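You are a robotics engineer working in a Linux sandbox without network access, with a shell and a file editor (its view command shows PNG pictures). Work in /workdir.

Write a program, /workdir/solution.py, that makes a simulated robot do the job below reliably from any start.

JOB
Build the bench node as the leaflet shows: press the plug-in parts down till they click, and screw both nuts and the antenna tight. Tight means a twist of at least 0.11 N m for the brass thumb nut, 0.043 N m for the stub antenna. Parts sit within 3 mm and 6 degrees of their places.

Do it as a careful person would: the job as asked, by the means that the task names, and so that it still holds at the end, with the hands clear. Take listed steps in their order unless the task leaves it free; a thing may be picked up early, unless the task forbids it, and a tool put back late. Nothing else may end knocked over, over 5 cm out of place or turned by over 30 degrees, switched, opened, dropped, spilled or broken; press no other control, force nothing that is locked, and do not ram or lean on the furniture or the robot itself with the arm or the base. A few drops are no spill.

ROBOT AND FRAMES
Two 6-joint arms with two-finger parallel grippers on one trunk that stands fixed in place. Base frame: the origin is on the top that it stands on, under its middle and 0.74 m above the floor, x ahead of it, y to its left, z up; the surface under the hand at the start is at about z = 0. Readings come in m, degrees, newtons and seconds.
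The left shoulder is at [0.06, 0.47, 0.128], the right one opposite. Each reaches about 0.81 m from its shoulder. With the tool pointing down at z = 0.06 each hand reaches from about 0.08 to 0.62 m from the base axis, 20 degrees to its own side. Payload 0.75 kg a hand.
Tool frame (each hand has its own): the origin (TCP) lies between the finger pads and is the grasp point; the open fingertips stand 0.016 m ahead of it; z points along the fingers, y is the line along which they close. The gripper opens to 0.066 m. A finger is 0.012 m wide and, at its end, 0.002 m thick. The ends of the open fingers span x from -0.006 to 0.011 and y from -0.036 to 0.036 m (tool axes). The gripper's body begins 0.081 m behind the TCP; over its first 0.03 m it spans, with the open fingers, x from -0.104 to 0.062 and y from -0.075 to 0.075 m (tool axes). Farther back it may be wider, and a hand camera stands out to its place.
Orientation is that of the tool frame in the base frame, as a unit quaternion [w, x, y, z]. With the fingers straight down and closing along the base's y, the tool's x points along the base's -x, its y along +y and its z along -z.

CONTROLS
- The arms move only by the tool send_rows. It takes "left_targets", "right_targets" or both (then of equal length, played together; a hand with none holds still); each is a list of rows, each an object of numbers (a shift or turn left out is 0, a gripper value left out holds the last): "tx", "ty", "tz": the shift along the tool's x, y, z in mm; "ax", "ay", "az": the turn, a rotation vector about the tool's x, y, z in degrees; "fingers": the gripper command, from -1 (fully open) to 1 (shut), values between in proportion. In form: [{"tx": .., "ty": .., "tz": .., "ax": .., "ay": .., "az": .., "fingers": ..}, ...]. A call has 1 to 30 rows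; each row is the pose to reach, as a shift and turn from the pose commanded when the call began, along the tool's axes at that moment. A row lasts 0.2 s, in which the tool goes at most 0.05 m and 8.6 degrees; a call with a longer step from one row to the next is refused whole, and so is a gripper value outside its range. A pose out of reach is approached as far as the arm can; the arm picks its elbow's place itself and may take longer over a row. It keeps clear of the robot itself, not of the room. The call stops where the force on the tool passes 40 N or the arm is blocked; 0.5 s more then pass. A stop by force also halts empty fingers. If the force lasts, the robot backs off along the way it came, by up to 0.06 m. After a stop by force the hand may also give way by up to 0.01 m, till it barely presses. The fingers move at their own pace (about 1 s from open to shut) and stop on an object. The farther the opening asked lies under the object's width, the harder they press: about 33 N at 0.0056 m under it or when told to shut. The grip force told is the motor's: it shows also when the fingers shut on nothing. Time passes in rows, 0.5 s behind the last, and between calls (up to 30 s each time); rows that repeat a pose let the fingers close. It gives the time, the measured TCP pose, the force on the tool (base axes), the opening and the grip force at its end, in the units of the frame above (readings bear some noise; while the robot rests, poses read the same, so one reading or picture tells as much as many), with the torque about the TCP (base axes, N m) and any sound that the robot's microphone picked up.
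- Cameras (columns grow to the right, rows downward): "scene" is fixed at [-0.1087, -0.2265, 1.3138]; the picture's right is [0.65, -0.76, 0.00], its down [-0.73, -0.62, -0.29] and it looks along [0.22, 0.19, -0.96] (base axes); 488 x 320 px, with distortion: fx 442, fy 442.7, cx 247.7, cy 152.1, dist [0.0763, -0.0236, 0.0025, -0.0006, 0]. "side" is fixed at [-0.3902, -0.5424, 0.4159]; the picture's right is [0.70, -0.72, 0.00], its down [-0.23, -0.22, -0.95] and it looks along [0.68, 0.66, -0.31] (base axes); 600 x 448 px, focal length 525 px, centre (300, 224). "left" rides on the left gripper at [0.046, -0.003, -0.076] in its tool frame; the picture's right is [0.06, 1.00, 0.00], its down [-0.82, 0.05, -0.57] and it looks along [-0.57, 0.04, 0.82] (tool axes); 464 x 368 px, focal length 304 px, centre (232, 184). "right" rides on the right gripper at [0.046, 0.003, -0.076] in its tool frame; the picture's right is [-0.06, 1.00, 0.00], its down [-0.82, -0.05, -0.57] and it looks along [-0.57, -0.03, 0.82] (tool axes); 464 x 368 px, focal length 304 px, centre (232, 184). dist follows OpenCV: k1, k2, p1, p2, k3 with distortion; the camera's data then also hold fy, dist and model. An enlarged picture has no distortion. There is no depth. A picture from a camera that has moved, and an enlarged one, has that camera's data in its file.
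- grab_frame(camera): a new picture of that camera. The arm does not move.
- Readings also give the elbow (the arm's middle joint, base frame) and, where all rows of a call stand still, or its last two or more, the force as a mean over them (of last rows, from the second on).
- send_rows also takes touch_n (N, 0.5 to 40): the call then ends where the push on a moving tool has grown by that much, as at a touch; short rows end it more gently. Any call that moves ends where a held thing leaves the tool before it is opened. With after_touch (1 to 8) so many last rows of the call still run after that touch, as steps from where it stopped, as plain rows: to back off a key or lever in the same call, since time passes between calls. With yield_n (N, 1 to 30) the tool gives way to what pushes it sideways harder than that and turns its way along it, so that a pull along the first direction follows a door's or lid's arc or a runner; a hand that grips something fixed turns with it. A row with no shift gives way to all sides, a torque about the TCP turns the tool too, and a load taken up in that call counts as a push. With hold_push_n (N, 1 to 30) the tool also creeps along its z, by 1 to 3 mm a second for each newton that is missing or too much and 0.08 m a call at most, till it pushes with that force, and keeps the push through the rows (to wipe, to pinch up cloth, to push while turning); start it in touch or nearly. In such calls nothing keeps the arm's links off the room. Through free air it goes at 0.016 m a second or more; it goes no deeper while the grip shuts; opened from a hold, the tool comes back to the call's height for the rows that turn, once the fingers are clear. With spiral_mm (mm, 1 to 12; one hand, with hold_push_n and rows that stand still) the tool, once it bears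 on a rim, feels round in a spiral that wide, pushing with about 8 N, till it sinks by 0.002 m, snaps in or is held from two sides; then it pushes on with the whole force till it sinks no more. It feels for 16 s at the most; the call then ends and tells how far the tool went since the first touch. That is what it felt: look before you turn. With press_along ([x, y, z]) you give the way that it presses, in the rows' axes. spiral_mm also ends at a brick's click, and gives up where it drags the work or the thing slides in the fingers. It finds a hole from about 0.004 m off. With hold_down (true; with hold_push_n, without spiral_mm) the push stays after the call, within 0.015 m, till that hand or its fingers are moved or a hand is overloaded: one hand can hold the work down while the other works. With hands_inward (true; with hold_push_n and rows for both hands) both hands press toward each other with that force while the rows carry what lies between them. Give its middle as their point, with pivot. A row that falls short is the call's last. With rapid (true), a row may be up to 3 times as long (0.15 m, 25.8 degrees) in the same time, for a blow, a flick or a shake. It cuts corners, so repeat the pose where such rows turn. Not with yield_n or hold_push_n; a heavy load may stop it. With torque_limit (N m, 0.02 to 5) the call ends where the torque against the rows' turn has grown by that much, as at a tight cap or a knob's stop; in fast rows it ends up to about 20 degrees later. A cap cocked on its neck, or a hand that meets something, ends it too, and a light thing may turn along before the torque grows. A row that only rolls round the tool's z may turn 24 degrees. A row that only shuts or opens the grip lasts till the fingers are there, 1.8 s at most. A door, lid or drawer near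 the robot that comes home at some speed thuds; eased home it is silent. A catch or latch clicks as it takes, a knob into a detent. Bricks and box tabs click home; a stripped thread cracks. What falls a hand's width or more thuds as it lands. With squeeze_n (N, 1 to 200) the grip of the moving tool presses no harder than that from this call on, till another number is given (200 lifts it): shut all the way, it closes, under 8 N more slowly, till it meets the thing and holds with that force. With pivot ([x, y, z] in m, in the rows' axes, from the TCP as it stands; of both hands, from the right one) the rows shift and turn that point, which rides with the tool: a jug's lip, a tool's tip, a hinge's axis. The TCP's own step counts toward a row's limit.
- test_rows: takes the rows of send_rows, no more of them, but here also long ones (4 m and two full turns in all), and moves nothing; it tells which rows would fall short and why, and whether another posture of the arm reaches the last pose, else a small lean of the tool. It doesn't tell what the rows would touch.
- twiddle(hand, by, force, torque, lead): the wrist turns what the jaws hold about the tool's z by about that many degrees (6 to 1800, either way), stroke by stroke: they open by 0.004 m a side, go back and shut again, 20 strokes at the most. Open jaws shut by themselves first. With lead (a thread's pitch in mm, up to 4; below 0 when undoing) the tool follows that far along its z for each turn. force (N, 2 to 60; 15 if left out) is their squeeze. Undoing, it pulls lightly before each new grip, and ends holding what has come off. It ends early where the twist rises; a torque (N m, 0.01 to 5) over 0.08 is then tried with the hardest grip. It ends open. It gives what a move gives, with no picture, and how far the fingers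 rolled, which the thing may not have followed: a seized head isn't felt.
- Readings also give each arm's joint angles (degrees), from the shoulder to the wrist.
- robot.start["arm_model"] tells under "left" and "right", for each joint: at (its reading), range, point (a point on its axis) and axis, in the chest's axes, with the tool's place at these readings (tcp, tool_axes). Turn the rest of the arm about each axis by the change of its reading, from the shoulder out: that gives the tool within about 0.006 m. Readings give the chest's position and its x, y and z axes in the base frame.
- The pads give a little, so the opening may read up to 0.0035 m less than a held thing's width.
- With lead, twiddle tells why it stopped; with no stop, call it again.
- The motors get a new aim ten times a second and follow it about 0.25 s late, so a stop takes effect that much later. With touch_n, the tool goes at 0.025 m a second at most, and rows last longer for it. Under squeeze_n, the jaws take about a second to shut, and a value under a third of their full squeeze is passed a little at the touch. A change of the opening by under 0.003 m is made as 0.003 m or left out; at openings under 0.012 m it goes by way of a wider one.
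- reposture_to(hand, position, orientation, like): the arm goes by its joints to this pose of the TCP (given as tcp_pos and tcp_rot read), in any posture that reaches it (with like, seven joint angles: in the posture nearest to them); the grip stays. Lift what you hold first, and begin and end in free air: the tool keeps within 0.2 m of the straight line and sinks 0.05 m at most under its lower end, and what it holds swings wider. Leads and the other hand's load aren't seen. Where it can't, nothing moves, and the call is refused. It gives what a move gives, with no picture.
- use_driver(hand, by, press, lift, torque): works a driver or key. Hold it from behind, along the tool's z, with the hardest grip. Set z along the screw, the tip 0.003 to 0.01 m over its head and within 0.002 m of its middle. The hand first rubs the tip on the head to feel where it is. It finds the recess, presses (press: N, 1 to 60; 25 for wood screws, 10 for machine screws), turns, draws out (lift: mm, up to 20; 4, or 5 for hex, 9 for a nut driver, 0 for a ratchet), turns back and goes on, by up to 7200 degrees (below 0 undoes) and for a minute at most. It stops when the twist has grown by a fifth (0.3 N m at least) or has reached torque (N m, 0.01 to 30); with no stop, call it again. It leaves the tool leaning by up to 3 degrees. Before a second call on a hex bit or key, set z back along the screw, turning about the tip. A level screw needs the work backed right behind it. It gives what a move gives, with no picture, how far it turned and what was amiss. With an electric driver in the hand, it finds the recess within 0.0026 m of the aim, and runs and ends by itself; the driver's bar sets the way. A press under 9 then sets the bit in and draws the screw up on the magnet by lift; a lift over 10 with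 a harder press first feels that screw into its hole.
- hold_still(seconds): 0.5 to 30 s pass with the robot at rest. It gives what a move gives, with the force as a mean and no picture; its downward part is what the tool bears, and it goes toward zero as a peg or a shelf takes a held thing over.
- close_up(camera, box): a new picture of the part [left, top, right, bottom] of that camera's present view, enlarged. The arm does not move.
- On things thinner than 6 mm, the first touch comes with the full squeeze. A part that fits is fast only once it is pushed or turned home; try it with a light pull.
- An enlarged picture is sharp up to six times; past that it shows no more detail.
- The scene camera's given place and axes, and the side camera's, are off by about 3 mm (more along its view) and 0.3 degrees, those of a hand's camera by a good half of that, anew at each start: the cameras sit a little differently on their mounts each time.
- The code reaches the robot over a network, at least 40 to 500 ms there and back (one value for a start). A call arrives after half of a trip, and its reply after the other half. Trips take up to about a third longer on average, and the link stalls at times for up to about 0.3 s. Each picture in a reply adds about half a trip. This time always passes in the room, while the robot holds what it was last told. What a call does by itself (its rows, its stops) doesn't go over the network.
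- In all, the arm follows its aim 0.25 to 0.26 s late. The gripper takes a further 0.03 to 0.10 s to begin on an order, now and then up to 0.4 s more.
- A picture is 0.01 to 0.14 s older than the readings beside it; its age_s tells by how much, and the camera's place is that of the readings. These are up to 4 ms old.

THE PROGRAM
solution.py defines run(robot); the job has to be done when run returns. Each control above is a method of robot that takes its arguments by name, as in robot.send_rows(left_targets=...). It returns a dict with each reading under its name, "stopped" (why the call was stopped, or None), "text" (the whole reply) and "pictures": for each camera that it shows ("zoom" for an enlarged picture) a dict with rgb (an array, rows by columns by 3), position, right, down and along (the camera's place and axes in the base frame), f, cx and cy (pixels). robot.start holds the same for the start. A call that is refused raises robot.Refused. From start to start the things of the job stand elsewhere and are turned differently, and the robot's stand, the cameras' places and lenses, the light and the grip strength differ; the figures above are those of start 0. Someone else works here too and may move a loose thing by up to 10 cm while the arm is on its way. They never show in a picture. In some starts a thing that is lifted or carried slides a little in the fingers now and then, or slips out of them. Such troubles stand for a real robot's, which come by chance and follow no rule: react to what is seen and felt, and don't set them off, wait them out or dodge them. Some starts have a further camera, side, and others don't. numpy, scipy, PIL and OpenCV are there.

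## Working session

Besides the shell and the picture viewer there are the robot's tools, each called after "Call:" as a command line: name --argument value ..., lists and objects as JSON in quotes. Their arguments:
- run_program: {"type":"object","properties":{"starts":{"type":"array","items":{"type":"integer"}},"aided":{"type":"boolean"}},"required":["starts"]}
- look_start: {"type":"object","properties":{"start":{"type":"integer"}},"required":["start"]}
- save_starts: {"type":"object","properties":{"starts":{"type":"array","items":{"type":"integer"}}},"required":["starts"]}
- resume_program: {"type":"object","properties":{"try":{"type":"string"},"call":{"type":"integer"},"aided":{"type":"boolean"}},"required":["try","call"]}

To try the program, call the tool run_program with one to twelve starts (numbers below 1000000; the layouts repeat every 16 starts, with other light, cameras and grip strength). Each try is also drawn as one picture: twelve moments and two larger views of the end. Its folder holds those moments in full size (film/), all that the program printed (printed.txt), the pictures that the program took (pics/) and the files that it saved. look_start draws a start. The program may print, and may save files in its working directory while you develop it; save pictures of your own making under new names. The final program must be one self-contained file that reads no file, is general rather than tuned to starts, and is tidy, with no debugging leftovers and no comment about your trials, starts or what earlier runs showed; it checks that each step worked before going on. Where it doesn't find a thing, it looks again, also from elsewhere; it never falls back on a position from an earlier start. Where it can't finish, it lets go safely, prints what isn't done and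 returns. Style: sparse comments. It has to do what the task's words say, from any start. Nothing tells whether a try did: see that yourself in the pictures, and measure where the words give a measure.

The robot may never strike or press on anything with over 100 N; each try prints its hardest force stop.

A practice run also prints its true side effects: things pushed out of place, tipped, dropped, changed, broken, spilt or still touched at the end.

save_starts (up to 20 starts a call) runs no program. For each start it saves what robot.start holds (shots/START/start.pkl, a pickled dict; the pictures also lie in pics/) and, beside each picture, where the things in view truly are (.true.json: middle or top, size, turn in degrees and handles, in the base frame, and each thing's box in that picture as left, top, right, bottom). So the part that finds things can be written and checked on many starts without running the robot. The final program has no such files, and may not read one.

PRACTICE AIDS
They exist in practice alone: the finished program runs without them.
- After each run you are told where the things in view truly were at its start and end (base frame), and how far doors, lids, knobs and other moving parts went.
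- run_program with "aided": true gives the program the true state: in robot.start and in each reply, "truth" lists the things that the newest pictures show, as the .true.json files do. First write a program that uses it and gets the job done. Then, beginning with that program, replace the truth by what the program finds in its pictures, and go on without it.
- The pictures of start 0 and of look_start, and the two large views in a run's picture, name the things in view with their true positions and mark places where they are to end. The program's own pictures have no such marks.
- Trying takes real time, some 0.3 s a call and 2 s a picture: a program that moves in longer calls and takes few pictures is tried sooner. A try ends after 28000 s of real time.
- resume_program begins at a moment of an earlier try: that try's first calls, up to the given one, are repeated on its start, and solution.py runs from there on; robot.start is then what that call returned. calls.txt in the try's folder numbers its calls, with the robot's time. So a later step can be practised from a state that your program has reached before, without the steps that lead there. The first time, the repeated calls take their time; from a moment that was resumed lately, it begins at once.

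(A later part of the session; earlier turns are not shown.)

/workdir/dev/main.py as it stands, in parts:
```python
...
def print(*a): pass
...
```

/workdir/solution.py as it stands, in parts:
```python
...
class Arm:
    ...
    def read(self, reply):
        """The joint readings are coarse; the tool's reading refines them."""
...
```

```bash
cd /workdir && cmp solution.py old/solution_039.py && echo same && python3 -c "import ast;ast.parse(open('solution.py').read());print('parses')" && wc -l solution.py
```

```text
same
parses
2209 solution.py
```

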